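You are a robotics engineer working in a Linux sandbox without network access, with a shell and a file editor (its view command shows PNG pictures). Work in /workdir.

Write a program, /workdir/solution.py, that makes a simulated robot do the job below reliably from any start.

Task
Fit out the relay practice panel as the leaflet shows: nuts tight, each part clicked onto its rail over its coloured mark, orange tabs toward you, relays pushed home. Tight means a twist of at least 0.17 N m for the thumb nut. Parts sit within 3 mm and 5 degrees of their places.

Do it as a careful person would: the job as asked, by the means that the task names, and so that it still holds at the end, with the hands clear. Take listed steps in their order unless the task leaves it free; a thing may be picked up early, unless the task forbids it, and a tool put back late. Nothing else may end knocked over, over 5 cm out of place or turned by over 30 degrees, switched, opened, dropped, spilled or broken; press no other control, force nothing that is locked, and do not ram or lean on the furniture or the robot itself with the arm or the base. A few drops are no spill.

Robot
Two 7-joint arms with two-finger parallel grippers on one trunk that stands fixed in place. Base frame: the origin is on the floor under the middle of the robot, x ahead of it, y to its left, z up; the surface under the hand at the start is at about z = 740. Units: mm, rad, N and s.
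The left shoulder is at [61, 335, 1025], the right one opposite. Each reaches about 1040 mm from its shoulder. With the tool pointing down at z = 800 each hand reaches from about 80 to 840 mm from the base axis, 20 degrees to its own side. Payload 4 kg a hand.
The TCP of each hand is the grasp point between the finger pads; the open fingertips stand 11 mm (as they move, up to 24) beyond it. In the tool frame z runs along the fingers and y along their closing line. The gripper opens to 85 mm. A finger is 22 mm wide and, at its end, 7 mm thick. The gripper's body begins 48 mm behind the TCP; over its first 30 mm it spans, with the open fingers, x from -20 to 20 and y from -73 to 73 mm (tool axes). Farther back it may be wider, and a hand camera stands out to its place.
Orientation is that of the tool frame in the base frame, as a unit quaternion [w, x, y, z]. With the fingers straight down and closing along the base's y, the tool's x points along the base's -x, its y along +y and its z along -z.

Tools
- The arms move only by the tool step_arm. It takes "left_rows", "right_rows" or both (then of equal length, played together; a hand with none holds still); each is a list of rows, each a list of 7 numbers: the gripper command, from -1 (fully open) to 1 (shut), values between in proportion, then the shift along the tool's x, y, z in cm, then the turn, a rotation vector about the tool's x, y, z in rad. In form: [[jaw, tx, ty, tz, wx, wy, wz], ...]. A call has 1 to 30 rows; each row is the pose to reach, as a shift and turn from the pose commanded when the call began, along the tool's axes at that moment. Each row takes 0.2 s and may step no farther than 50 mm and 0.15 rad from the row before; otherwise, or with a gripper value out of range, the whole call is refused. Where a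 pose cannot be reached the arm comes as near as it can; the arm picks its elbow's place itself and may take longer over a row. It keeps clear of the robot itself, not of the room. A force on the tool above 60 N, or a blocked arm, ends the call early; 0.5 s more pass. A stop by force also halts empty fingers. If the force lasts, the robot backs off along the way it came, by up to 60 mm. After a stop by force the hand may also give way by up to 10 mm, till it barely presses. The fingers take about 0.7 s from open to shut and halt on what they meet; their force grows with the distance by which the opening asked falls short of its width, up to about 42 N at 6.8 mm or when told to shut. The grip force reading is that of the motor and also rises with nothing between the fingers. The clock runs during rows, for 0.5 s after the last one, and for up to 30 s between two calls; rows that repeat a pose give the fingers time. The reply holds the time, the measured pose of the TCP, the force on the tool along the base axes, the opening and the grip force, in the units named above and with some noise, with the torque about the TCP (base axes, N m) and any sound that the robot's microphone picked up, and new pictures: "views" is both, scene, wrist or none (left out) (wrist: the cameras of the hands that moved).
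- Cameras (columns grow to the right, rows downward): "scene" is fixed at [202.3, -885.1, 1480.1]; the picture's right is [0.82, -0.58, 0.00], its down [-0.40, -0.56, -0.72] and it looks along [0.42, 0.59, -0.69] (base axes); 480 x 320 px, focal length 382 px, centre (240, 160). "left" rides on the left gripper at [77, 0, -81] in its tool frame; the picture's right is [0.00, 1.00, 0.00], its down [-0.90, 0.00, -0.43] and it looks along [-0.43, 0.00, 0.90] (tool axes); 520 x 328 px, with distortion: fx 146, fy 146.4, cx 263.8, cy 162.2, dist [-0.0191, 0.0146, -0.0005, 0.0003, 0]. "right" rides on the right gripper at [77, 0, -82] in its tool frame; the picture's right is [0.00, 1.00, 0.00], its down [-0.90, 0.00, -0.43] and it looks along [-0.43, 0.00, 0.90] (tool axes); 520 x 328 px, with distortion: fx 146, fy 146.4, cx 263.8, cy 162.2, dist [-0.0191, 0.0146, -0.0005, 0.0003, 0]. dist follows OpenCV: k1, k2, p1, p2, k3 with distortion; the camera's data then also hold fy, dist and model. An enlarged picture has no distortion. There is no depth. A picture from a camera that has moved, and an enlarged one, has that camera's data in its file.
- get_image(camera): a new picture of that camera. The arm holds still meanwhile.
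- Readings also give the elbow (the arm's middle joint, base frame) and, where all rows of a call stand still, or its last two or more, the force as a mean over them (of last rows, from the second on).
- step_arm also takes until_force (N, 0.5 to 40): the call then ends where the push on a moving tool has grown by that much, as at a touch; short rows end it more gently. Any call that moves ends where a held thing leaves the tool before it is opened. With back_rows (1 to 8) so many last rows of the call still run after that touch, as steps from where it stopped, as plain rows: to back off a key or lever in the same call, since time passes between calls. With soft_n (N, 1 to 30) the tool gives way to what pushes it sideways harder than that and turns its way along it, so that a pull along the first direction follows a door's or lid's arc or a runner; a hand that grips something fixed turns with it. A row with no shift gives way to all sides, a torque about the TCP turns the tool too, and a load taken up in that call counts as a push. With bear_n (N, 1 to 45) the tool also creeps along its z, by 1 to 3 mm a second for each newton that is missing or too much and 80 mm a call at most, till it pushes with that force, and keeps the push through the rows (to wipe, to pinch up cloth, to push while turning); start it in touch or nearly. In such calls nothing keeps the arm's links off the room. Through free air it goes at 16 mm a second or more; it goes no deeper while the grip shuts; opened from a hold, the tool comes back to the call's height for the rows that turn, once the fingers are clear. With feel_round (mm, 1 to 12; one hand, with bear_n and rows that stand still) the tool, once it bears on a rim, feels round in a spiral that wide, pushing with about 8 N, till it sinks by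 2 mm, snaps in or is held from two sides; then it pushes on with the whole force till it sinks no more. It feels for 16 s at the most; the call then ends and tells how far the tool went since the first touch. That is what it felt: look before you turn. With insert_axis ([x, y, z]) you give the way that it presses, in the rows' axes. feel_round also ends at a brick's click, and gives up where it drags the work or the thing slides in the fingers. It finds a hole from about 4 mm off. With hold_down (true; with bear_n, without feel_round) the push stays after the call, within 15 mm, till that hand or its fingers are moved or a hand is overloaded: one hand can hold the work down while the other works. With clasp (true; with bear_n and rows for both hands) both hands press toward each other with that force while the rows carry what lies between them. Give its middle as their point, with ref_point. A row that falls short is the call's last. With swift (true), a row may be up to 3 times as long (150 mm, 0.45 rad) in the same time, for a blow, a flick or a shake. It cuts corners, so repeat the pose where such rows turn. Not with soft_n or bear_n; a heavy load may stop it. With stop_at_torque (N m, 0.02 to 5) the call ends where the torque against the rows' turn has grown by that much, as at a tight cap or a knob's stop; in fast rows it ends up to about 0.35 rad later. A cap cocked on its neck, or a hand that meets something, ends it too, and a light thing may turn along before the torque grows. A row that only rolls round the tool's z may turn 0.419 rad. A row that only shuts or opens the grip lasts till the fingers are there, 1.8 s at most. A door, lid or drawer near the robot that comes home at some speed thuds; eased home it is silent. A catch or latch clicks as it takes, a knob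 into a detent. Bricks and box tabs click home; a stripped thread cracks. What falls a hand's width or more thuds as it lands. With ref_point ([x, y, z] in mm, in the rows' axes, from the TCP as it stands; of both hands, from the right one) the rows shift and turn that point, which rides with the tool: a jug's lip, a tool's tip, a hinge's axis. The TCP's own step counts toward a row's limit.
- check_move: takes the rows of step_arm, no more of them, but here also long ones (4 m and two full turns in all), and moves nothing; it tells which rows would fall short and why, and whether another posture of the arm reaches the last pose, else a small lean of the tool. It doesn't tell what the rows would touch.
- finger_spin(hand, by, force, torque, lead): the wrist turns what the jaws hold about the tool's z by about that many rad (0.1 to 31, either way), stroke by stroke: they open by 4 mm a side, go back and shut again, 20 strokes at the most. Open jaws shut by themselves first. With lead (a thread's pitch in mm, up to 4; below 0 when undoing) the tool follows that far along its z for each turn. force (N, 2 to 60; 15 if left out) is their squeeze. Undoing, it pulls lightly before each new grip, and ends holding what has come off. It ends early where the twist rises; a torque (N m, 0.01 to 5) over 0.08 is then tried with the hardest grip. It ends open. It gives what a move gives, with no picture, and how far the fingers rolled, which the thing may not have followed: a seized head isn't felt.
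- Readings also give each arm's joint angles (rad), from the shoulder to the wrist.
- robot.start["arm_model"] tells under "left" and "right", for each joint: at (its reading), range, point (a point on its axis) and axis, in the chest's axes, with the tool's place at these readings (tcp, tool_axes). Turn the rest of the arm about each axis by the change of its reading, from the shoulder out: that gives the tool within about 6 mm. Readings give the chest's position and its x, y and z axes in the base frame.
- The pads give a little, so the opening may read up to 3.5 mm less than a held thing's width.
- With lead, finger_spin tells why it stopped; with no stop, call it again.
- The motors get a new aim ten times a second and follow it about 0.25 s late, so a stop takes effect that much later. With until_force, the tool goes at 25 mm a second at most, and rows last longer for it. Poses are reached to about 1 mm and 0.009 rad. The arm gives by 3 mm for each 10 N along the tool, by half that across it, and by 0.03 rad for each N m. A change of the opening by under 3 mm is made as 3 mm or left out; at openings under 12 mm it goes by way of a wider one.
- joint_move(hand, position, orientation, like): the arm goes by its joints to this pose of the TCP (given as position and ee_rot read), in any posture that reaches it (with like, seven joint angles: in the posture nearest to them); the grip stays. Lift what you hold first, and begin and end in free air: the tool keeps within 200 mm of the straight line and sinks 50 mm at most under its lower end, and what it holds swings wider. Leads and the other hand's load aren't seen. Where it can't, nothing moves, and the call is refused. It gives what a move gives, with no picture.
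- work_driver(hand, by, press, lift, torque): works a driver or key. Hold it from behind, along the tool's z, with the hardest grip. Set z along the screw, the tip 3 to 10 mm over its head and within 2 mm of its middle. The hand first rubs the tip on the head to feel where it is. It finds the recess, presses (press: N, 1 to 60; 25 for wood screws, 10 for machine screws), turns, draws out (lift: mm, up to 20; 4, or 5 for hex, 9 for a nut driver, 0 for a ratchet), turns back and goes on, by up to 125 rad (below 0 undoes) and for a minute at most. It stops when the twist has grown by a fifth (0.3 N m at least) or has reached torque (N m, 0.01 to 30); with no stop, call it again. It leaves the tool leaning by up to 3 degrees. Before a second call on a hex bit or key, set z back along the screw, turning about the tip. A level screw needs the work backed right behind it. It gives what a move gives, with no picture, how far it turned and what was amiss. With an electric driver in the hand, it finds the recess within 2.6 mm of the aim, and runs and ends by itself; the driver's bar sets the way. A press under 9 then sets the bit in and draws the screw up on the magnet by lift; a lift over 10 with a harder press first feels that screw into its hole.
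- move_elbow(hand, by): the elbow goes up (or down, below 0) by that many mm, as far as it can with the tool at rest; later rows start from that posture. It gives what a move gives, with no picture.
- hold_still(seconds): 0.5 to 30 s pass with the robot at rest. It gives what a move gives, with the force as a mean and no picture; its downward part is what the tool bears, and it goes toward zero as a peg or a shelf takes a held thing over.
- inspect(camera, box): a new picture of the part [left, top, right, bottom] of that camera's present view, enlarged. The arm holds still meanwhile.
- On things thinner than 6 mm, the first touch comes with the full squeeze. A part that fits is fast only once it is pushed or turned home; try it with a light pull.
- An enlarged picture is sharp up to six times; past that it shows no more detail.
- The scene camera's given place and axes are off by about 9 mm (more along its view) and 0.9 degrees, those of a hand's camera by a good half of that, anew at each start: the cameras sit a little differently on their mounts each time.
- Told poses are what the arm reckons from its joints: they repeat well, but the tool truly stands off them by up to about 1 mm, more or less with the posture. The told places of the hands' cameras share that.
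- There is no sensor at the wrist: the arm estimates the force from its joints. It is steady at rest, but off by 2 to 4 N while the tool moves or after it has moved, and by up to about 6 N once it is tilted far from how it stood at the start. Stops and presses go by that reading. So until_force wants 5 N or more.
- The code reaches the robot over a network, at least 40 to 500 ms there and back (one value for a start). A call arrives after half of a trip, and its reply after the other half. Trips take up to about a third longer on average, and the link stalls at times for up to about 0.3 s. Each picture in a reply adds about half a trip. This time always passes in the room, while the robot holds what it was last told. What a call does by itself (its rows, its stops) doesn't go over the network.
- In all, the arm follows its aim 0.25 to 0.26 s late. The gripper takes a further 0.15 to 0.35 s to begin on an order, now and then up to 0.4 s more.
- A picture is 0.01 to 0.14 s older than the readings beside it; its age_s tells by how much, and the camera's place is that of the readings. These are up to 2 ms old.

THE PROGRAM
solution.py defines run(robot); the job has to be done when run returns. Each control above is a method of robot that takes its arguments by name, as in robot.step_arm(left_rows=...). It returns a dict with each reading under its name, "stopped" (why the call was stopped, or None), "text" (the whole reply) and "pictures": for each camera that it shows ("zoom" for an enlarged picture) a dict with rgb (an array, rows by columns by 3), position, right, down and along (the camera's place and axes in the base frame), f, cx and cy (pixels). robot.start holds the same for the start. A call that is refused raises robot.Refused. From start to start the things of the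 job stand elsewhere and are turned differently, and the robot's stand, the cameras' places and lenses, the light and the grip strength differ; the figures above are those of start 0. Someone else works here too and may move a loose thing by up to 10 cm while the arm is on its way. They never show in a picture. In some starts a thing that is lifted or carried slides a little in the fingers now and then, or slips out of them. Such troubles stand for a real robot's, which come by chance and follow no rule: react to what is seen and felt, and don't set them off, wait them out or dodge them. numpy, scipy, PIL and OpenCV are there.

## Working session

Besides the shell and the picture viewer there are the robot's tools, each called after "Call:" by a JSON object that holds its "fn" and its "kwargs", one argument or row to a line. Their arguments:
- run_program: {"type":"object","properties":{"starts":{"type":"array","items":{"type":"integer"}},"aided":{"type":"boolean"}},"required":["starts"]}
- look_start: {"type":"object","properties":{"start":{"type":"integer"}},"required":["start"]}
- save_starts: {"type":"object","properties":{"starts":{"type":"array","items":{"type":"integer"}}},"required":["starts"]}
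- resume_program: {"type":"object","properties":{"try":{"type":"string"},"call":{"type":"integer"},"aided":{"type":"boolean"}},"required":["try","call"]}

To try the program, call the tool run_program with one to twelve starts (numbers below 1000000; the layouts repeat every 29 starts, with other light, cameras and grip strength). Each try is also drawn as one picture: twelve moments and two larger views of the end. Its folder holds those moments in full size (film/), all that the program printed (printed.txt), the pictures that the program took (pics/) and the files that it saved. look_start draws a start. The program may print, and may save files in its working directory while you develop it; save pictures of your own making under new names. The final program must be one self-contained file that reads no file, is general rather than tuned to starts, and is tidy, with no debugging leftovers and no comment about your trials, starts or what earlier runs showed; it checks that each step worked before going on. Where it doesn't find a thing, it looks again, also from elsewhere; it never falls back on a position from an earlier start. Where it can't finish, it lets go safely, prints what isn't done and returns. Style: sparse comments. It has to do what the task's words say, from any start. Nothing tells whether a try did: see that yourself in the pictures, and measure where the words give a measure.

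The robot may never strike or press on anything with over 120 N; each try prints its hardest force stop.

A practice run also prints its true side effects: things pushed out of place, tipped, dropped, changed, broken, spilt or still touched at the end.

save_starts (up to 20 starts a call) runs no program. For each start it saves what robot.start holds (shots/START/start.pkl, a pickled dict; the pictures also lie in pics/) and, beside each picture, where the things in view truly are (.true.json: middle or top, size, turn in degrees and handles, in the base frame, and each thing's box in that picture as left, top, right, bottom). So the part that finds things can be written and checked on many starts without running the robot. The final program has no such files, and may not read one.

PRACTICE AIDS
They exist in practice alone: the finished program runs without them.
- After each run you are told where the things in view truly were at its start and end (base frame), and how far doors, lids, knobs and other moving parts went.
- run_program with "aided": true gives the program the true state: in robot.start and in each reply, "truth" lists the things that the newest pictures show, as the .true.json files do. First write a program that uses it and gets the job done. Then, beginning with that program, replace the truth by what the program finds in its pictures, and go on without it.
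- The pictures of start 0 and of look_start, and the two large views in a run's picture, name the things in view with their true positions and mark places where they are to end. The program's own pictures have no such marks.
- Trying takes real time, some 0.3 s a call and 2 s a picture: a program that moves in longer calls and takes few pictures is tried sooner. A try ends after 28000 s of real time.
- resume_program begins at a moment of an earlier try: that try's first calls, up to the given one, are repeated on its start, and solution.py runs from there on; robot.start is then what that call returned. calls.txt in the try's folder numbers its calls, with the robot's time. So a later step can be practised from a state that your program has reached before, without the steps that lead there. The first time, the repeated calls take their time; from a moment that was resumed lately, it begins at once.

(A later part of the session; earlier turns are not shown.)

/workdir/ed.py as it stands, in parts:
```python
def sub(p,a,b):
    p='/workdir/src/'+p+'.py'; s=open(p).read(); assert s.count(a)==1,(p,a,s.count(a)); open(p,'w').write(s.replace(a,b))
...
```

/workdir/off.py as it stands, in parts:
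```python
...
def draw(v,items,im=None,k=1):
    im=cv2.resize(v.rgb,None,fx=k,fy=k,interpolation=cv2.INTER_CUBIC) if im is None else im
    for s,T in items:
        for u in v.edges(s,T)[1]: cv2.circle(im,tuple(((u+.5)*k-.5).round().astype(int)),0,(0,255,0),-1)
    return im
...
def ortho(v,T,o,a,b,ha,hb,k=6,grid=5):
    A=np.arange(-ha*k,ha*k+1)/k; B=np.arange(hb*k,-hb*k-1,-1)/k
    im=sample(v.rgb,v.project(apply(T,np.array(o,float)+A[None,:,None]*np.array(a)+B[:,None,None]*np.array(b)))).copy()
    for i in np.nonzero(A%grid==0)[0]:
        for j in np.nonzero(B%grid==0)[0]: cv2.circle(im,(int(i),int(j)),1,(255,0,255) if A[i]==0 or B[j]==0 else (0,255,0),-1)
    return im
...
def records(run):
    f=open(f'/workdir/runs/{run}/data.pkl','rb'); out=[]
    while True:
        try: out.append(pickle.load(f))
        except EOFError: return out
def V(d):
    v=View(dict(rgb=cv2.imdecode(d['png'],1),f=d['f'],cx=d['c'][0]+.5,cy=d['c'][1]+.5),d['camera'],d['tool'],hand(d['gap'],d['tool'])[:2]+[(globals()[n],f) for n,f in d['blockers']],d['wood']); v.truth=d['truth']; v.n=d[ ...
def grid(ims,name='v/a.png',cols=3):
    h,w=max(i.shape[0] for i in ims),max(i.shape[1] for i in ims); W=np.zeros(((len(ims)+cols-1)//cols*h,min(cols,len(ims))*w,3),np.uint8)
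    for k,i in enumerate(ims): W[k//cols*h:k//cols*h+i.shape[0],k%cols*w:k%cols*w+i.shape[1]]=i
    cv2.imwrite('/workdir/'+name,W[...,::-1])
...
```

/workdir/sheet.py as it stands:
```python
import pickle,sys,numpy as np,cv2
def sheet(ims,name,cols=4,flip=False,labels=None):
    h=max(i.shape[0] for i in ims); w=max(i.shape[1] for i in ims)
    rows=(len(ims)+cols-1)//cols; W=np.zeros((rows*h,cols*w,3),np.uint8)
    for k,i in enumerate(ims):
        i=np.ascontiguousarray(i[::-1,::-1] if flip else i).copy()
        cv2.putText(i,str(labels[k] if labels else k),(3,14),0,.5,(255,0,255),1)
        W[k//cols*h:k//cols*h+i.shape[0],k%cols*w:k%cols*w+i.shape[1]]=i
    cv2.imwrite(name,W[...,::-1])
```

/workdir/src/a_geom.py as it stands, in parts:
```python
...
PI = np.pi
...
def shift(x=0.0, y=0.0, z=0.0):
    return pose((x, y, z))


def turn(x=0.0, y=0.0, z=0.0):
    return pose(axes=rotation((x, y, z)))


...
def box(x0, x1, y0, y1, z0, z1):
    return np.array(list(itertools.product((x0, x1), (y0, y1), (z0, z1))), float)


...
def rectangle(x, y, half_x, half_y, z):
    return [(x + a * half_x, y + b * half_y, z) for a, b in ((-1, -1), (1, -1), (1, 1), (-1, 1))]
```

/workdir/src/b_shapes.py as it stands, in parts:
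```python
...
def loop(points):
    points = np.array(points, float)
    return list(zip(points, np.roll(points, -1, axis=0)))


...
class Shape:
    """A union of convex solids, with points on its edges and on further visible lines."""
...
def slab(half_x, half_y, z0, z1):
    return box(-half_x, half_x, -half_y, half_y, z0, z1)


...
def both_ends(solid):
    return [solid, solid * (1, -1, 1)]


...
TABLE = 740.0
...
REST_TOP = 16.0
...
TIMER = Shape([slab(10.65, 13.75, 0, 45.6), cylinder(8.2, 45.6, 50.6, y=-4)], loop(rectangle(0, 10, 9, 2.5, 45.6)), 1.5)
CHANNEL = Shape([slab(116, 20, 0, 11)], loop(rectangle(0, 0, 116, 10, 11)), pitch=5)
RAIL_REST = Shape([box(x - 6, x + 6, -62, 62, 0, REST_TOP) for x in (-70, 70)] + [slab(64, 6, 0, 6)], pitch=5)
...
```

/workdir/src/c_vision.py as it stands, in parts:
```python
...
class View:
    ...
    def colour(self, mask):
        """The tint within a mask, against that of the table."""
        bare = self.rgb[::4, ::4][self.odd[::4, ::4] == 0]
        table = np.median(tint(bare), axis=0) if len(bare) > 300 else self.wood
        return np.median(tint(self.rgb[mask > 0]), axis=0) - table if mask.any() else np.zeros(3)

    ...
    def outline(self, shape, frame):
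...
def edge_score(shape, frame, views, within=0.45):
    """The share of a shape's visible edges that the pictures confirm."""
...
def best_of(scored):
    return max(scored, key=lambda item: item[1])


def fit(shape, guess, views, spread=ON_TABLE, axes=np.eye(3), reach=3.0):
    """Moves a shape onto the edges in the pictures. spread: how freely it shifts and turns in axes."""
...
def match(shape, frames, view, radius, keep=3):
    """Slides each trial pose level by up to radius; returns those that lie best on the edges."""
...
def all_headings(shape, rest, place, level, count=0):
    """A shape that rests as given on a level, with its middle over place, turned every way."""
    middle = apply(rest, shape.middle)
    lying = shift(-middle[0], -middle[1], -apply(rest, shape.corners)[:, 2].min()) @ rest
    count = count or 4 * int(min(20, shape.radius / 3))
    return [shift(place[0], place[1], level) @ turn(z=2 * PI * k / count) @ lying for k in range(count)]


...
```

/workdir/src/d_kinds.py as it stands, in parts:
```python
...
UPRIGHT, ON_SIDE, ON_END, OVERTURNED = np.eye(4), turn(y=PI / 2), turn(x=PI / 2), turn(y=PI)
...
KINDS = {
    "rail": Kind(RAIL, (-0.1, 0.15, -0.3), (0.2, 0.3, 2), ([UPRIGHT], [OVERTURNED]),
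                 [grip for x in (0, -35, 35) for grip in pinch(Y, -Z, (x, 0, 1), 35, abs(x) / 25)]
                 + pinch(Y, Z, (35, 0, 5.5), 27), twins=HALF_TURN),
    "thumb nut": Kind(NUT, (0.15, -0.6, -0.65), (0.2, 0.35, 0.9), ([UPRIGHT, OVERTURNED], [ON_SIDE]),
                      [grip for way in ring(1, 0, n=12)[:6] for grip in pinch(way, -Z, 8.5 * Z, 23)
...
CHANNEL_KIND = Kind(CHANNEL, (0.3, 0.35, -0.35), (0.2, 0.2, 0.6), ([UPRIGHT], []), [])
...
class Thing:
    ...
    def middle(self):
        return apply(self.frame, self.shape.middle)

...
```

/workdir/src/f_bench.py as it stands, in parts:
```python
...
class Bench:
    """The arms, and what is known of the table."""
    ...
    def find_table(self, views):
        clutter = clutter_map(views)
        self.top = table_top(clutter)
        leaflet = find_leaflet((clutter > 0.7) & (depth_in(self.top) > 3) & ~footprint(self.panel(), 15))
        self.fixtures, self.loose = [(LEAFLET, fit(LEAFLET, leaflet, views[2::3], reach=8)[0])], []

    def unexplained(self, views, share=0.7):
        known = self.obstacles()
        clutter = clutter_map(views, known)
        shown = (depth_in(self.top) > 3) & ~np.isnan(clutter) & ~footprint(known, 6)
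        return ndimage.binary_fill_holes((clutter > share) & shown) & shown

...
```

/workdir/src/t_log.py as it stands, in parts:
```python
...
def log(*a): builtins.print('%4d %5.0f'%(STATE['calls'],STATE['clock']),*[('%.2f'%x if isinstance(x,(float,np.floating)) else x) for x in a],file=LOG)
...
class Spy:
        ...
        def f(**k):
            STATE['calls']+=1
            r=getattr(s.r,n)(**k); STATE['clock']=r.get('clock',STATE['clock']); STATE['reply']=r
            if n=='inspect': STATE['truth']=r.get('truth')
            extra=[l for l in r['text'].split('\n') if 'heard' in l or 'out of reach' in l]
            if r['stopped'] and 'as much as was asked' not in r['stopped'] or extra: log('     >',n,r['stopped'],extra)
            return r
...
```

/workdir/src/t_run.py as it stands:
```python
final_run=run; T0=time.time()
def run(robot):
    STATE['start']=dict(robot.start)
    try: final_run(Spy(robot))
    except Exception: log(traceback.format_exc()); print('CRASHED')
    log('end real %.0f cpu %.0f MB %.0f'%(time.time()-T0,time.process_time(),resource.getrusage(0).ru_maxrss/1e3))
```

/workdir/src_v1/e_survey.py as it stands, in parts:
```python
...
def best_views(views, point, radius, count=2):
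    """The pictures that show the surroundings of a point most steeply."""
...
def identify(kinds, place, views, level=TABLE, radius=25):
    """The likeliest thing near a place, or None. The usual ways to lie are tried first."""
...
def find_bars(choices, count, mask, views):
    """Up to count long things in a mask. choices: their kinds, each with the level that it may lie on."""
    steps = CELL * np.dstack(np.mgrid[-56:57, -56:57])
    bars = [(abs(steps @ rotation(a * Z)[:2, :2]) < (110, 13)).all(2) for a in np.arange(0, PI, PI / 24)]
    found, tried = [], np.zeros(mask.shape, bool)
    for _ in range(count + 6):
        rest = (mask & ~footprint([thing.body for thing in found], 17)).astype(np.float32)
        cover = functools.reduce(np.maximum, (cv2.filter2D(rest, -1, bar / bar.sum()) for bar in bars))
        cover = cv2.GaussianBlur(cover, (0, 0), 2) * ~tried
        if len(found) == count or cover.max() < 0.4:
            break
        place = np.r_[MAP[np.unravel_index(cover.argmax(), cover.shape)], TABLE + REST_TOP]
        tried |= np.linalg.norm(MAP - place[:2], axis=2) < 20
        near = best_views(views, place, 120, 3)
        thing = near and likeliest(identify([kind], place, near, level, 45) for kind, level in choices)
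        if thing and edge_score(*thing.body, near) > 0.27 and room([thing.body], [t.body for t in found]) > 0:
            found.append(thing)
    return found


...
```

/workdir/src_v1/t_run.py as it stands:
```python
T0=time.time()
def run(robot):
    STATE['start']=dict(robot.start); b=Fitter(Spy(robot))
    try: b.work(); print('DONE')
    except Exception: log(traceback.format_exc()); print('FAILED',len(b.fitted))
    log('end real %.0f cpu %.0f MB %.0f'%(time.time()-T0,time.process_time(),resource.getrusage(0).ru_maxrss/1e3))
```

```bash
cd /workdir && cat off.py dry.py h11.py ed.py; grep identify runs/021_start17/log.txt | cut -c1-150
```

```text
import pickle,time,glob,sys
exec(''.join(open(f).read() for f in sorted(glob.glob('/workdir/src/[a-h]_*.py'))))
from sheet import sheet
np.set_printoptions(precision=2,suppress=True,linewidth=200)
def load(d): return View(d['picture'],d['camera'],d['tool'],hand(d.get('gap',85),d['tool'])[:2])
def draw(v,items,im=None,k=1):
    im=cv2.resize(v.rgb,None,fx=k,fy=k,interpolation=cv2.INTER_CUBIC) if im is None else im
    for s,T in items:
        for u in v.edges(s,T)[1]: cv2.circle(im,tuple(((u+.5)*k-.5).round().astype(int)),0,(0,255,0),-1)
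    return im
import json
def pic(run,n,E,name='left',s=0,gap=85):
    f=glob.glob(f'/workdir/runs/{run}/pics/{n:03d}_zoom.json')[0]; p=json.load(open(f)); p['rgb']=cv2.imread(f[:-4]+'png')[...,::-1].copy()
    st=pickle.load(open(f'/workdir/shots/{s}/start.pkl','rb'))
    class R: start=st
    a=Arm(R,name); told=told_pose(p); tool=told@inv(a.mount)
    return View(p,told@E,tool,hand(gap,tool)[:2])
def ortho(v,T,o,a,b,ha,hb,k=6,grid=5):
    A=np.arange(-ha*k,ha*k+1)/k; B=np.arange(hb*k,-hb*k-1,-1)/k
    im=sample(v.rgb,v.project(apply(T,np.array(o,float)+A[None,:,None]*np.array(a)+B[:,None,None]*np.array(b)))).copy()
    for i in np.nonzero(A%grid==0)[0]:
        for j in np.nonzero(B%grid==0)[0]: cv2.circle(im,(int(i),int(j)),1,(255,0,255) if A[i]==0 or B[j]==0 else (0,255,0),-1)
    return im
def survey(s):
    cal=pickle.load(open(f'runs/cal{s}.pkl','rb')); D=pickle.load(open(f'runs/008_start{s}/data.pkl','rb')); vs=[]
    for n,d in D['survey']:
        v=load(d); v.camera=v.camera@cal[n]; v.arm=n; vs.append(v)
    return vs,cal['left_plate'],D['truth']
def prep(vs):
    for n in ('left','right'):
        my=[v for v in vs if v.arm==n]; w=wood_tint(my[1::3])
        for v in my: v.wood=w
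NAME={k:n for n,k in KINDS.items()}
def records(run):
    f=open(f'/workdir/runs/{run}/data.pkl','rb'); out=[]
    while True:
        try: out.append(pickle.load(f))
        except EOFError: return out
def V(d):
    v=View(dict(rgb=cv2.imdecode(d['png'],1),f=d['f'],cx=d['c'][0]+.5,cy=d['c'][1]+.5),d['camera'],d['tool'],hand(d['gap'],d['tool'])[:2]+[(globals()[n],f) for n,f in d['blockers']],d['wood']); v.truth=d['truth']; v.n=d['n']; v.gap=d['gap']; return v
def grid(ims,name='v/a.png',cols=3):
    h,w=max(i.shape[0] for i in ims),max(i.shape[1] for i in ims); W=np.zeros(((len(ims)+cols-1)//cols*h,min(cols,len(ims))*w,3),np.uint8)
    for k,i in enumerate(ims): W[k//cols*h:k//cols*h+i.shape[0],k%cols*w:k%cols*w+i.shape[1]]=i
    cv2.imwrite('/workdir/'+name,W[...,::-1])
def bench(run):
    d=[d for t,d in records(run) if t=='bench'][0]
    class R: start=d['start']
    b=(globals().get('Fitter') or globals().get('Planner') or Bench)(R); b.plate=d['plate']; b.top=d['top']; b.fixtures=[(globals()[n],f) for n,f in d['fixtures']]; b.loose=[]
    for n,f,v,l in d['loose']: t=Thing(KINDS[n],f,l); t.votes=v; b.loose.append(t)
    for a,(e,w) in zip(b.arms,d['arms']): a.mount_error=e; a.wood=w; a.tool=a.aim=a.home; a.joints=a.chain.solve(a.home)
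    b.truth=d['start'].get('truth'); return b
cv2.setNumThreads(1)
exec(open('off.py').read())
import os,traceback
short=lambda k:''.join(w[:2] for w in NAME[k].split())
OUT=[]; S=dict(rows=0)
def call(a,c,**k):
    r=dict(stopped=None,text='snap'); a.clicked=True
    if c=='step_arm':
        last=a.aim
        for row in k[a.name+'_rows']:
            p=a.aim@nudge(np.array(row[1:])*(10,10,10,1,1,1)); d=apart(last,p); last=p; S['rows']+=1
            if d[0]>50 or d[1]>.15: OUT.append('STEP!')
        a.tool=p
        if k.get('until_force')==6: a.tool=shift(z=9)@p; r['stopped']='touch'
        j=a.chain.solve(a.tool); a.joints=a.joints if j is None else j
        a.gap=a.asked or S['w']
    if c=='finger_spin': r['stopped']='rose to the torque'
    return r
Arm.call=call; Arm.look=lambda *a,**k:None; Arm.swing=lambda a,t:None
fit=lambda s,g,*a,**k:(g,.7); fit_in_hand=lambda s,g,v:(g,.7); track_plate=lambda s,v,g:g; is_gone=lambda *a:False; Thing.orient=lambda *a:False
t_=Fitter.take
def take(b,a,t,g): S['w']=g.width; t_(b,a,t,g)
Fitter.take=take
p_=Fitter.pick
def pick(b,t,h): OUT.append('%s:%s%.0f'%(short(t.kind),h.arm.name[0],h.cost)); p_(b,t,h)
Fitter.pick=pick
s_=Fitter.stroke
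def stroke(b,path):
    S['w']=35; x=s_(b,path); obs=b.fixtures+[t.body for t in b.loose]; OUT.append('[slide %d/%d room %.0f]'%(len(x[2]),len(path),min(clearance(PLATE,p,obs) for p in path))); return x
Fitter.stroke=stroke
l_=Fitter.lay_down
def lay(b,a,w):
    h=l_(b,a,w); OUT.append('ASIDE')
    if h: S['aside']=Thing(a.load.kind,h.frame)
    return h
Fitter.lay_down=lay
def search(b,p):
    if 'aside' in S: b.loose.append(S.pop('aside'))
Fitter.search=search
def ti(s,*a): OUT.append('<%s>'%a[0]); Exception.__init__(s,*a)
Trouble.__init__=ti
for r in sys.argv[1:]:
    b=bench(os.path.basename(r)); OUT.clear(); t0=time.time(); S['rows']=0
    try:
        for st in STEPS:
            if any(t.kind is st.kind for t in b.loose): b.fit_part(st)
            else: b.fitted.append(Thing(st.kind,st.seat))
        b.turn_to_face(); b.clear_hands()
    except Trouble: OUT.append('FAILED')
    print(r[9:],'%.0fs %d rows'%(time.time()-t0,S['rows']),' '.join(k for k,_ in itertools.groupby(OUT))[:600],flush=True)
from off import *
ims=[]
for r in sys.argv[1:]:
    b=bench(r); im=np.full(MAP.shape[:2]+(3,),60,np.uint8); im[b.top]=(200,180,140)
    im[footprint(b.fixtures)]=(200,100,150); im[footprint(b.panel())]=(255,255,255)
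    for t in b.loose: im[footprint([t.body])]=(255,200,0) if t.shape is NUT else (0,0,200) if pin_cue in t.kind.cues else (0,0,0)
    for a in b.arms: cv2.circle(im,tuple(((a.chain.shoulder[:2]-MAP_CORNER)[::-1]/2).astype(int)),355,(255,0,0),1)
    im=im[::-1,::-1][:,70:-70].copy(); cv2.putText(im,r,(5,20),0,.6,(255,255,0),2); ims.append(im)
grid(ims,cols=2)
def sub(p,a,b):
    p='/workdir/src/'+p+'.py'; s=open(p).read(); assert s.count(a)==1,(p,a,s.count(a)); open(p,'w').write(s.replace(a,b))
def cut(p,a,b,new):
    p='/workdir/src/'+p+'.py'; s=open(p).read(); i=s.index(a); j=s.index(b,i) if b else len(s); open(p,'w').write(s[:i]+new+s[j:])
  77   100 identify [ 490. -240.] 1 -> channel 0.20 [ 495.2 -240.5  745.5] [0.] 0.5s
  77   100 identify [ 490. -240.] 1 -> None 1.3s
  77   100 identify [452. 294.] 1 -> None 0.4s
  77   100 identify [452. 294.] 1 -> rail 0.62 [455.4 325.  759.8] [0.] 0.6s
  77   100 identify [446. 262.] 1 -> None 0.4s
  77   100 identify [446. 262.] 1 -> rail 0.59 [456.3 255.1 759.8] [0.] 0.7s
  77   100 identify [ 490. -220.] 1 -> channel 0.20 [ 495.2 -238.8  745.5] [0.] 0.4s
  77   100 identify [ 490. -220.] 1 -> None 1.1s
  77   100 identify [ 490. -260.] 1 -> channel 0.20 [ 495.2 -238.7  745.5] [0.] 0.4s
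  77   100 identify [ 490. -260.] 1 -> None 1.2s
  77   100 identify [ 490. -200.] 1 -> channel 0.20 [ 495.2 -238.8  745.5] [0.] 0.5s
  77   100 identify [ 490. -200.] 1 -> None 1.5s
  77   100 identify [ 490. -280.] 1 -> channel 0.20 [ 495.2 -238.7  745.5] [0.] 0.5s
  77   100 identify [ 490. -280.] 1 -> None 1.4s
  77   100 identify [ 496. -300.] 1 -> None 0.5s
  77   100 identify [ 496. -300.] 1 -> None 1.5s
  77   100 identify [ 508. -230.] 1 -> channel 0.20 [ 495.2 -238.7  745.5] [0.] 0.6s
  77   100 identify [ 508. -230.] 1 -> None 1.5s
 154   221 identify [ 490. -240.] 1 -> channel 0.23 [ 491.9 -240.7  745.5] [0.] 0.5s
 154   221 identify [ 490. -240.] 1 -> None 1.5s
 154   221 identify [452. 294.] 1 -> None 0.5s
 154   221 identify [452. 294.] 1 -> rail 0.67 [455.8 325.2 759.8] [0.] 0.5s
 154   221 identify [452. 262.] 1 -> None 0.5s
 154   221 identify [452. 262.] 1 -> rail 0.57 [456.5 255.2 759.7] [0.] 0.6s
 154   221 identify [ 488. -220.] 1 -> channel 0.25 [ 495.3 -241.5  745.5] [0.] 0.3s
 154   221 identify [ 488. -220.] 1 -> None 1.2s
 159   252 identify [364. 550.] 4 -> thumb nut 0.52 [361.7 548.9 749. ] [0.] 2.0s
 164   268 identify [402. 476.] 4 -> thumb nut 0.41 [400.7 476.4 749. ] [0.] 3.6s
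 168   276 identify [434. 412.] 4 -> thumb nut 0.47 [434.4 409.4 749. ] [0.] 2.3s
 172   284 identify [684. 394.] 13 -> circuit breaker 0.63 [657.7 391.2 778.3] [ 6.5 -6.6] 6.3s
 176   296 identify [656. 306.] 1 -> earth bar 0.46 [642.6 298.7 747.9] [0.] 0.6s
 180   302 identify [346. 192.] 4 -> thumb nut 0.50 [344.6 192.6 749. ] [0.] 2.4s
 185   313 identify [370. -10.] 9 -> narrow black base 0.40 [359.9  -1.4 751.3] [ 0.6 -4.1] 6.2s
 189   324 identify [ 578. -114.] 2 -> blue block 0.67 [ 578.9 -116.9  746. ] [0.] 0.9s
 193   329 identify [ 396. -170.] 1 -> red block 0.61 [ 387.  -174.9  746. ] [0.] 0.5s
 197   334 identify [ 576. -214.] 12 -> grey block 0.58 [ 576.2 -210.5  746. ] [0.] 5.0s
 201   346 identify [ 716. -226.] 13 -> clear relay 0.54 [ 725.8 -230.5  750.3] [ 1.6 -2.9 -3.6 -3.4] 6.1s
 205   358 identify [ 354. -272.] 12 -> wide black base 0.48 [ 340.6 -284.6  754.4] [ 1.2 -2.1] 5.0s
 209   368 identify [ 560. -302.] 2 -> blue base 0.50 [ 558.4 -306.5  751.2] [-0.3 -4.3] 0.9s
 213   373 identify [ 648. -366.] 12 -> grey block 0.64 [ 643.2 -366.4  746. ] [0.] 5.5s
 217   384 identify [ 356. -390.] 13 -> clear relay 0.53 [ 345.5 -396.8  750.3] [ 3.  -0.7 -4.1 -4.9] 6.2s
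 221   394 identify [ 532. -406.] 4 -> amber relay 0.36 [ 526.5 -406.   750.6] [ 4.1 -1.3 -1.  -1.8] 3.6s
 225   402 identify [ 594. -466.] 11 -> timer 0.63 [ 590.  -460.6  750.6] [ 4.  -3.3 -2.2 -2.1] 4.9s
 229   412 identify [ 386. -478.] 12 -> grey base 0.63 [ 396.1 -488.5  754.4] [-0.5 -4.2] 4.0s
```

```bash
cd /workdir && grep identify runs/021_start19/log.txt | head -30 | grep -v None | cut -c1-150; for s in 1 2 12 13 14 16 18 21; do grep channel runs/021_start$s/log.txt; done; cat > i1.py <<'E'
from off import *
ims=[]
for run,p in (('021_start17',(495,-240,745)),):
    vs=[V(d) for d in [d for t,d in records(run) if t=='sweep'][1]['views']]
    near=best_views(vs,np.array(p),120,3)
    th=identify([CHANNEL_KIND],p,near,TABLE,45)
    print(edge_score(*th.body,near),[edge_score(*th.body,[v]) for v in near],[v.colour(v.outline(*th.body)) for v in near])
    ims+=[v.rgb for v in near]+[draw(v,[th.body]) for v in near]
grid(ims)
E
OMP_NUM_THREADS=1 python3 i1.py; grep -h -A12 -i "channel" shots/17/pics/*scene.true.json | head -30
```

```text
  78   106 identify [ 490. -190.] 1 -> channel 0.18 [ 495.2 -187.5  745.5] [0.] 0.5s
  78   106 identify [470. 314.] 1 -> rail 0.64 [474.9 341.9 759.8] [0.] 0.5s
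  78   106 identify [460. 282.] 1 -> rail 0.53 [471.9 271.9 759.7] [0.] 0.7s
  78   106 identify [ 490. -170.] 1 -> channel 0.21 [ 495.2 -190.9  745.5] [0.] 0.5s
  78   106 identify [ 490. -210.] 1 -> channel 0.20 [ 495.2 -191.   745.5] [0.] 0.6s
  78   106 identify [ 494. -230.] 1 -> channel 0.20 [ 495.2 -190.9  745.5] [0.] 0.6s
  78   106 identify [ 490. -150.] 1 -> channel 0.19 [ 495.2 -188.6  745.5] [0.] 0.5s
  78   106 identify [ 500. -272.] 1 -> channel 0.18 [ 486.3 -291.5  745.5] [0.] 0.5s
 155   231 identify [ 490. -188.] 1 -> channel 0.25 [ 495.6 -189.9  745.5] [0.] 0.5s
 155   231 identify [ 490. -188.] 1 -> rail 0.19 [ 493.4 -191.8  759.8] [0.] 1.3s
 155   231 identify [472. 314.] 1 -> rail 0.65 [471.9 272.1 759.8] [0.] 0.4s
 155   231 identify [464. 342.] 1 -> rail 0.63 [474.5 342.1 759.7] [0.] 0.6s
 159   249 identify [528. 556.] 7 -> earth bar 0.56 [512.5 563.7 747.9] [0.] 3.5s
 163   258 identify [408. 466.] 4 -> thumb nut 0.52 [410.1 462.2 749. ] [0.] 2.2s
 167   264 identify [456. 456.] 4 -> thumb nut 0.56 [456.8 452.  749. ] [0.] 2.4s
 171   271 identify [582. 430.] 13 -> circuit breaker 0.57 [562.9 419.3 778.2] [ 6.8 -5. ] 6.4s
 175   284 identify [308. 330.] 4 -> thumb nut 0.45 [306.  328.8 749. ] [0.] 2.5s
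 179   292 identify [632. 244.] 4 -> thumb nut 0.51 [629.3 242.3 749. ] [0.] 2.4s
  76    92 identify [ 590. -338.] 1 -> channel 0.36 [ 595.7 -338.2  745.5] [0.] 0.4s
  76   107 identify [ 540. -190.] 1 -> channel 0.21 [ 546.1 -190.5  745.5] [0.] 0.5s
  76   107 identify [ 540. -170.] 1 -> channel 0.20 [ 546.  -190.2  745.5] [0.] 0.6s
  76   107 identify [ 542. -210.] 1 -> channel 0.34 [ 543.2 -191.8  745.5] [0.] 0.6s
  76   121 identify [ 490. -238.] 1 -> channel 0.23 [ 495.5 -238.7  745.5] [0.] 0.5s
  77    99 identify [ 590. -254.] 1 -> channel 0.46 [ 586.9 -256.4  745.5] [0.] 0.5s
  77    84 identify [ 490. -288.] 1 -> channel 0.30 [ 486.7 -291.   745.5] [0.] 0.6s
  76    85 identify [ 590. -238.] 1 -> channel 0.35 [ 596.5 -241.1  745.5] [0.] 0.5s
  75    80 identify [ 490. -170.] 1 -> channel 0.31 [ 486.6 -189.2  745.5] [0.] 0.6s
  76    82 identify [ 490. -288.] 1 -> channel 0.31 [ 486.7 -286.7  745.5] [0.] 0.6s
0.3137468925363677 [np.float64(0.33835101337457346), np.float64(0.3343641162379634), np.float64(0.26527434021919477)] [array([ 0.31,  0.34, -0.34], dtype=float32), array([ 0.31,  0.32, -0.39], dtype=float32), array([ 0.31,  0.35, -0.38], dtype=float32)]
```

View /workdir/v/a.png

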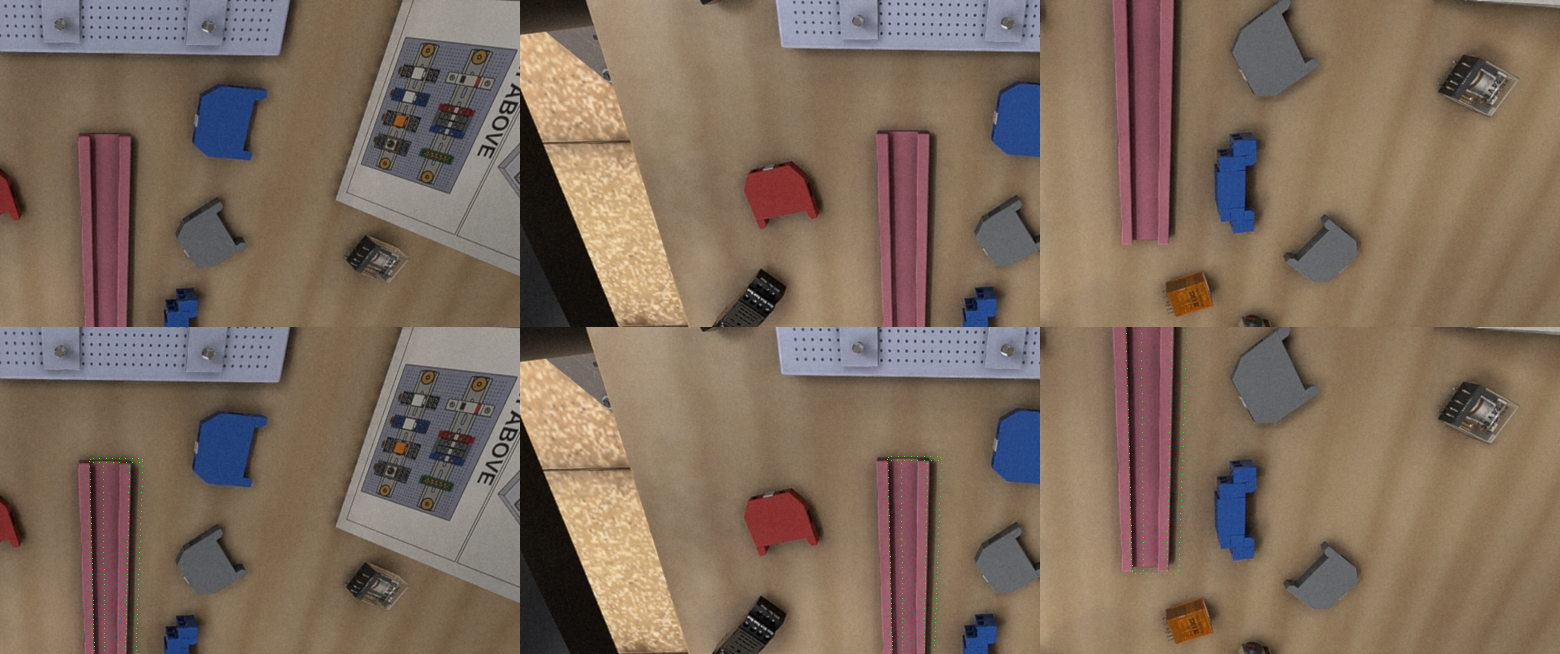

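```bash
cd /workdir && cat > i2.py <<'E'
from off import *
from scipy.optimize import minimize
data=[]
for run,p in (('021_start17',(490,-240,745)),('021_start19',(490,-190,745)),('021_start1',(590,-338,745)),('021_start13',(590,-254,745))):
    R=records(run); vs=[V(d) for d in [d for t,d in R if t=='stock'][0]['views']]
    near=best_views(vs,np.array(p),120,5); data.append((p,near))
    for v in near:
        for t in v.truth or []:
            if 'chan' in str(t).lower() or 'pink' in str(t).lower(): print(t); break
def mk(L,W,w,H,h): return Shape([slab(L,W,0,h)]+both_ends(box(-L,L,w,W,h,H)),pitch=5)
x=[116,20,11,11,2]
def sc(x,F):
    s=mk(*x); r=[fit(s,f,n,reach=2) for f,(p,n) in zip(F,data)]; return np.mean([a[1] for a in r]),[a[0] for a in r]
F=[shift(p[0],p[1],TABLE)@turn(z=PI/2) for p,n in data]
s=mk(*x); F=[best_of(fit(s,f,n) for f in match(s,all_headings(s,UPRIGHT,p,TABLE),n[0],20))[0] for p,n in data]
print([f[:2,3] for f in F])
best,F=sc(x,F)
for st in (2,1,.5):
  for _ in range(3):
    for i in range(5):
        for d in (-st,st):
            y=list(x); y[i]+=d
            if y[4]<=0.2: continue
            b,G=sc(y,F)
            if b>best: best,F,x=b,G,y
  print(best,x)
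grid([draw(v,[(mk(*x),f)]) for f,(p,n) in zip(F,data) for v in n[:3]][:6])
E
OMP_NUM_THREADS=1 python3 i2.py
```

```text
[array([ 486.31, -242.14]), array([ 486.55, -190.86]), array([ 595.61, -338.14]), array([ 587.09, -258.55])]
0.828929638408164 [114, 20, 11, 11, 8]
0.828929638408164 [114, 20, 11, 11, 8]
0.828929638408164 [114, 20, 11, 11, 8]
```

View /workdir/v/a.png

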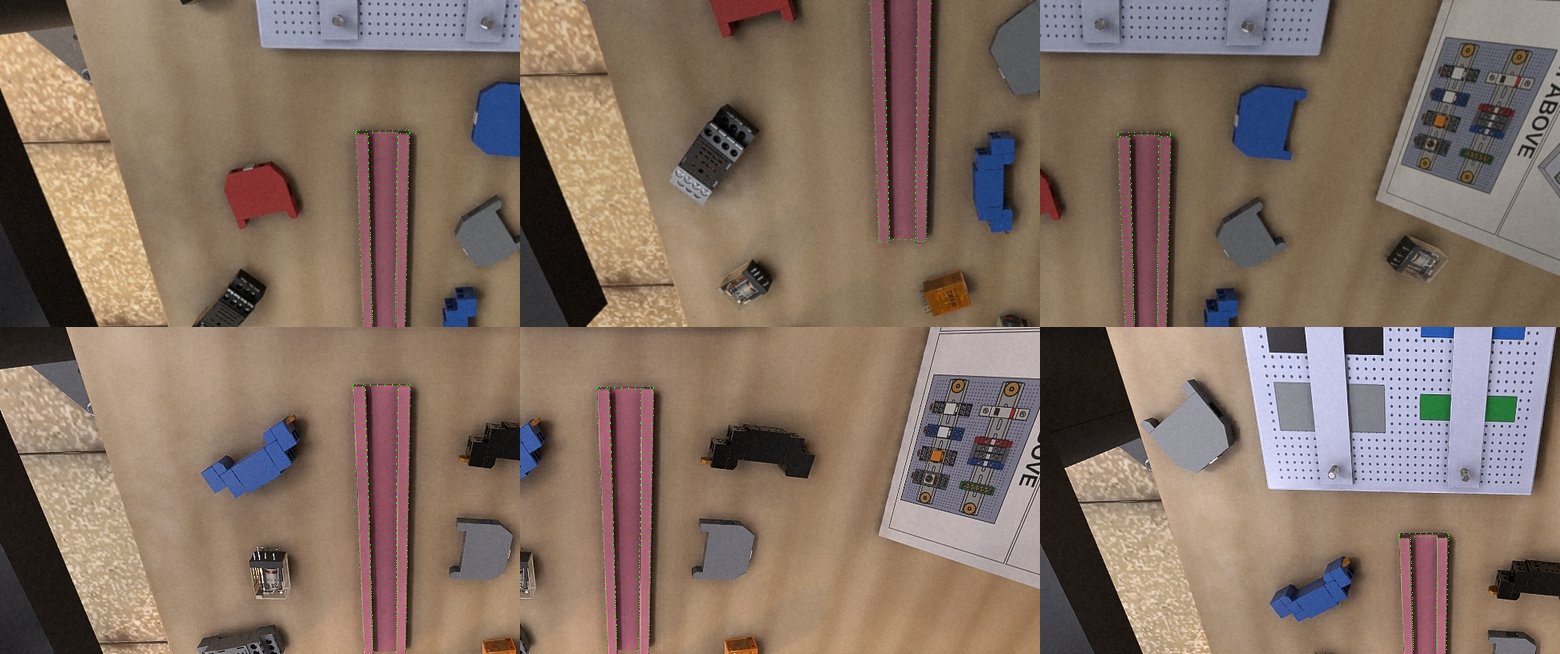

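```bash
cd /workdir && cat >> i2.py <<'E'
print([f[:2,3] for f in F])
F0=F
for H in (9,11,12,13,14,16):
    print(H,[round(float(sc([114,20,11,H,h],F0)[0]),2) for h in (1,2,3,4,6,8)])
E
sed -i 's/for st in (2,1,.5)/for st in (2,)/' i2.py; OMP_NUM_THREADS=1 python3 i2.py
```

```text
[array([ 486.31, -242.14]), array([ 486.55, -190.86]), array([ 595.61, -338.14]), array([ 587.09, -258.55])]
0.828929638408164 [114, 20, 11, 11, 8]
[array([ 486.31, -240.03]), array([ 486.55, -189.07]), array([ 595.63, -339.34]), array([ 586.94, -256.4 ])]
9 [0.76, 0.78, 0.79, 0.8, 0.82, 0.8]
11 [0.75, 0.76, 0.78, 0.8, 0.82, 0.83]
12 [0.75, 0.76, 0.77, 0.79, 0.82, 0.83]
13 [0.75, 0.76, 0.77, 0.78, 0.81, 0.82]
14 [0.74, 0.75, 0.76, 0.77, 0.8, 0.82]
16 [0.72, 0.73, 0.74, 0.75, 0.78, 0.79]
```

```bash
cd /workdir && cat >> i2.py <<'E'
s=mk(114,20,11,12,6)
for f,(p,n) in zip(F0,data): print([(round(r[1],2),r[0][0,3].round(1)) for r in (fit(s,shift(d)@f,n,reach=2) for d in (-9,-4.5,0,4.5,9))])
grid([ortho(v,f,(114,0,10),Y,X,35,25,k=6) for f,(p,n) in zip(F0,data) for v in n[:3]])
E
OMP_NUM_THREADS=1 python3 i2.py | tail -4
```

```text
[(np.float64(0.42), np.float64(477.3)), (np.float64(0.1), np.float64(482.4)), (np.float64(0.88), np.float64(486.3)), (np.float64(0.34), np.float64(490.5)), (np.float64(0.5), np.float64(495.4))]
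[(np.float64(0.43), np.float64(477.6)), (np.float64(0.15), np.float64(483.4)), (np.float64(0.87), np.float64(486.6)), (np.float64(0.36), np.float64(491.0)), (np.float64(0.5), np.float64(495.6))]
[(np.float64(0.85), np.float64(586.6)), (np.float64(0.22), np.float64(590.6)), (np.float64(0.65), np.float64(595.6)), (np.float64(0.45), np.float64(599.9)), (np.float64(0.13), np.float64(603.9))]
[(np.float64(0.49), np.float64(578.0)), (np.float64(0.17), np.float64(582.9)), (np.float64(0.88), np.float64(586.9)), (np.float64(0.26), np.float64(591.0)), (np.float64(0.67), np.float64(596.0))]
```

View /workdir/v/a.png

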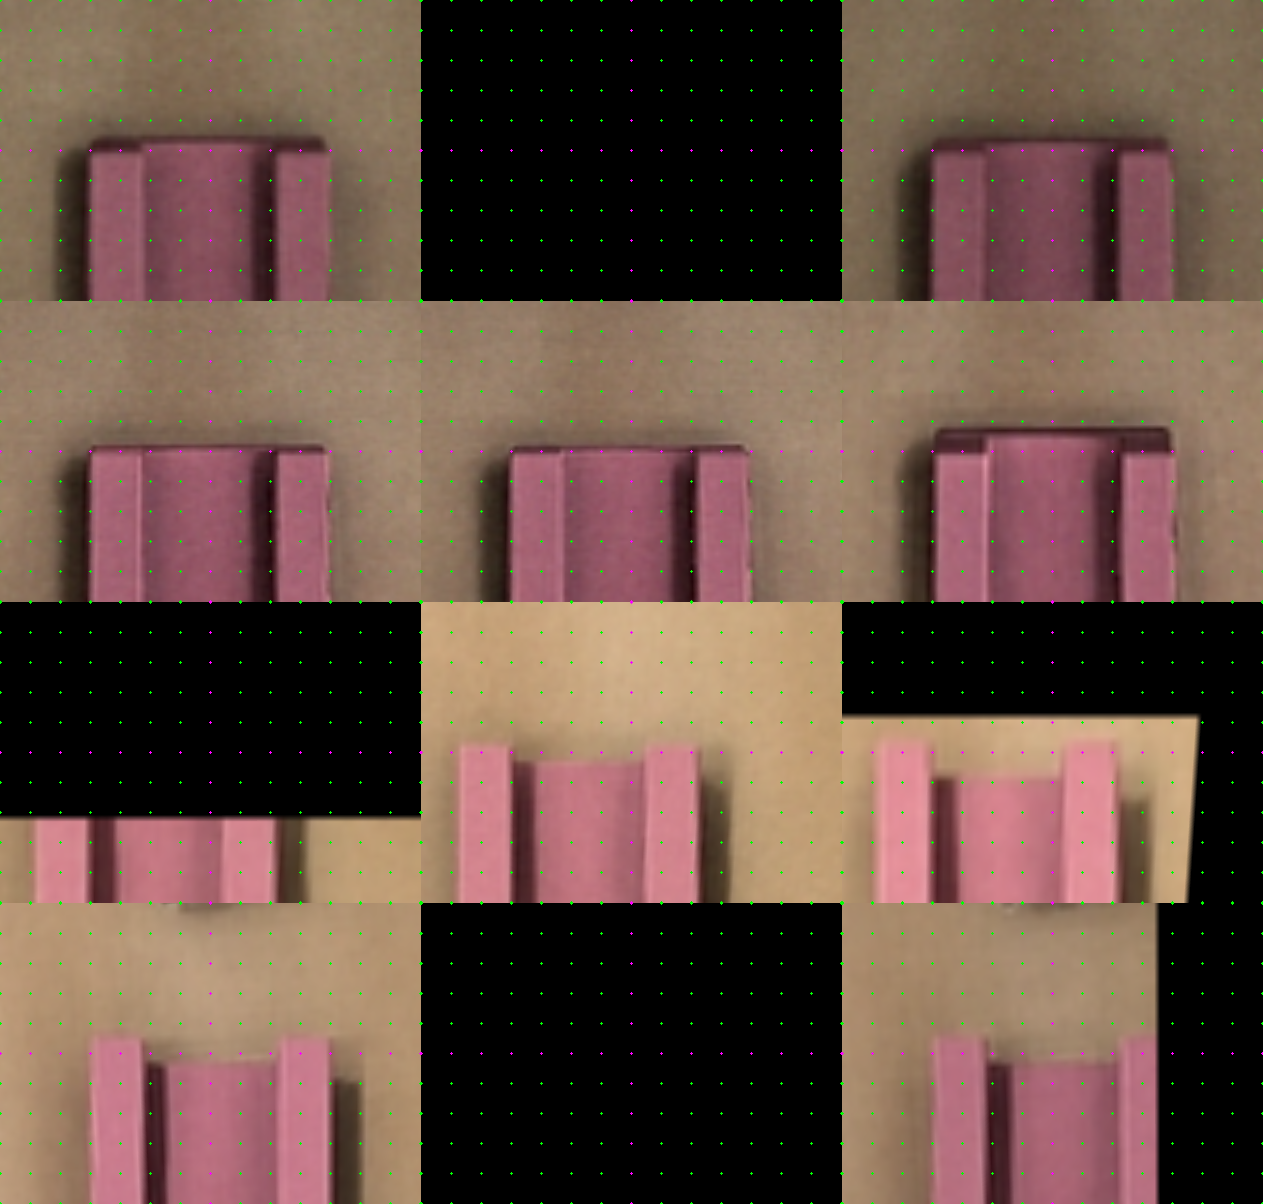

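```bash
cd /workdir && python3 - <<'E'
from ed import *
sub('b_shapes','CHANNEL = Shape([slab(116, 20, 0, 11)], loop(rectangle(0, 0, 116, 10, 11)), pitch=5)','CHANNEL = Shape([slab(114.5, 20, 0, 5)] + both_ends(box(-114.5, 114.5, 11, 20, 5, 11)), pitch=5)')
sub('e_survey','''            found.append(thing)
''','''            thing.frame = best_of(fit(thing.shape, thing.frame @ shift(y=y), near) for y in (0, -9, 9))[0]
            found.append(thing)
''')
E
cat > i3.py <<'E'
from off import *
for run in sys.argv[1:]:
    R=records(run[5:]); vs=[V(d) for d in [d for t,d in R if t=='stock'][0]['views']]
    b=Bench.__new__(Bench); b.fitted=[]; b.loose=[]
    l=[l for l in open(run+'/log.txt') if 'mount' in l][-1].replace('[',' ').replace(']',' ').split()
    b.plate=shift(*map(float,l[6:9]))@turn(z=np.radians(float(l[9]))); b.find_table(vs)
    bars=find_bars([(CHANNEL_KIND, TABLE), (KINDS["rail"], TABLE + REST_TOP)], 3, b.unexplained(vs), vs)
    print(run,[(t.middle[:2].round(0),round(float(edge_score(*t.body,best_views(vs,t.middle,120,3))),2)) for t in bars])
E
OMP_NUM_THREADS=1 python3 i3.py runs/021*; ./mk.sh src/t_log.py src/t_run.py; grep -n "^@spy" -A1 src/t_log.py | grep def | cut -c1-60 | wc -l
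```

```text
runs/021_start1 [(array([ 587., -337.]), 0.84), (array([611., 222.]), 0.63), (array([603., 152.]), 0.62)]
runs/021_start12 [(array([ 487., -240.]), 0.61), (array([521., 323.]), 0.75), (array([533., 254.]), 0.76)]
runs/021_start13 [(array([ 587., -257.]), 0.86), (array([578., 244.]), 0.66), (array([582., 314.]), 0.66)]
runs/021_start14 [(array([ 487., -289.]), 0.62), (array([469., 212.]), 0.68), (array([469., 282.]), 0.63)]
runs/021_start16 [(array([ 587., -240.]), 0.8), (array([575., 241.]), 0.61), (array([575., 311.]), 0.65)]
runs/021_start17 [(array([ 490., -241.]), 0.34), (array([456., 325.]), 0.69), (array([457., 255.]), 0.67)]
runs/021_start18 [(array([ 487., -190.]), 0.58), (array([489., 297.]), 0.63), (array([473., 365.]), 0.51)]
runs/021_start19 [(array([ 487., -190.]), 0.83), (array([472., 272.]), 0.67), (array([475., 342.]), 0.66)]
runs/021_start2 [(array([ 537., -191.]), 0.87), (array([525., 359.]), 0.74), (array([525., 289.]), 0.73)]
runs/021_start21 [(array([ 487., -290.]), 0.6), (array([459., 204.]), 0.66), (array([464., 274.]), 0.69)]
24
```

```bash
cd /workdir && sed -i 's/for y in (0, -9, 9))\[0\]/for y in (0, -4, 4, -9, 9))[0]/' src/e_survey.py && OMP_NUM_THREADS=1 python3 i3.py runs/021_start17 && ./mk.sh src/t_log.py src/t_run.py; df -h /workdir | tail -1; du -sh runs
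```

```text
runs/021_start17 [(array([ 486., -241.]), 0.88), (array([456., 325.]), 0.69), (array([457., 255.]), 0.67)]
/dev/vda        252G  3.7G   78G   5% /
2.3G	runs
```

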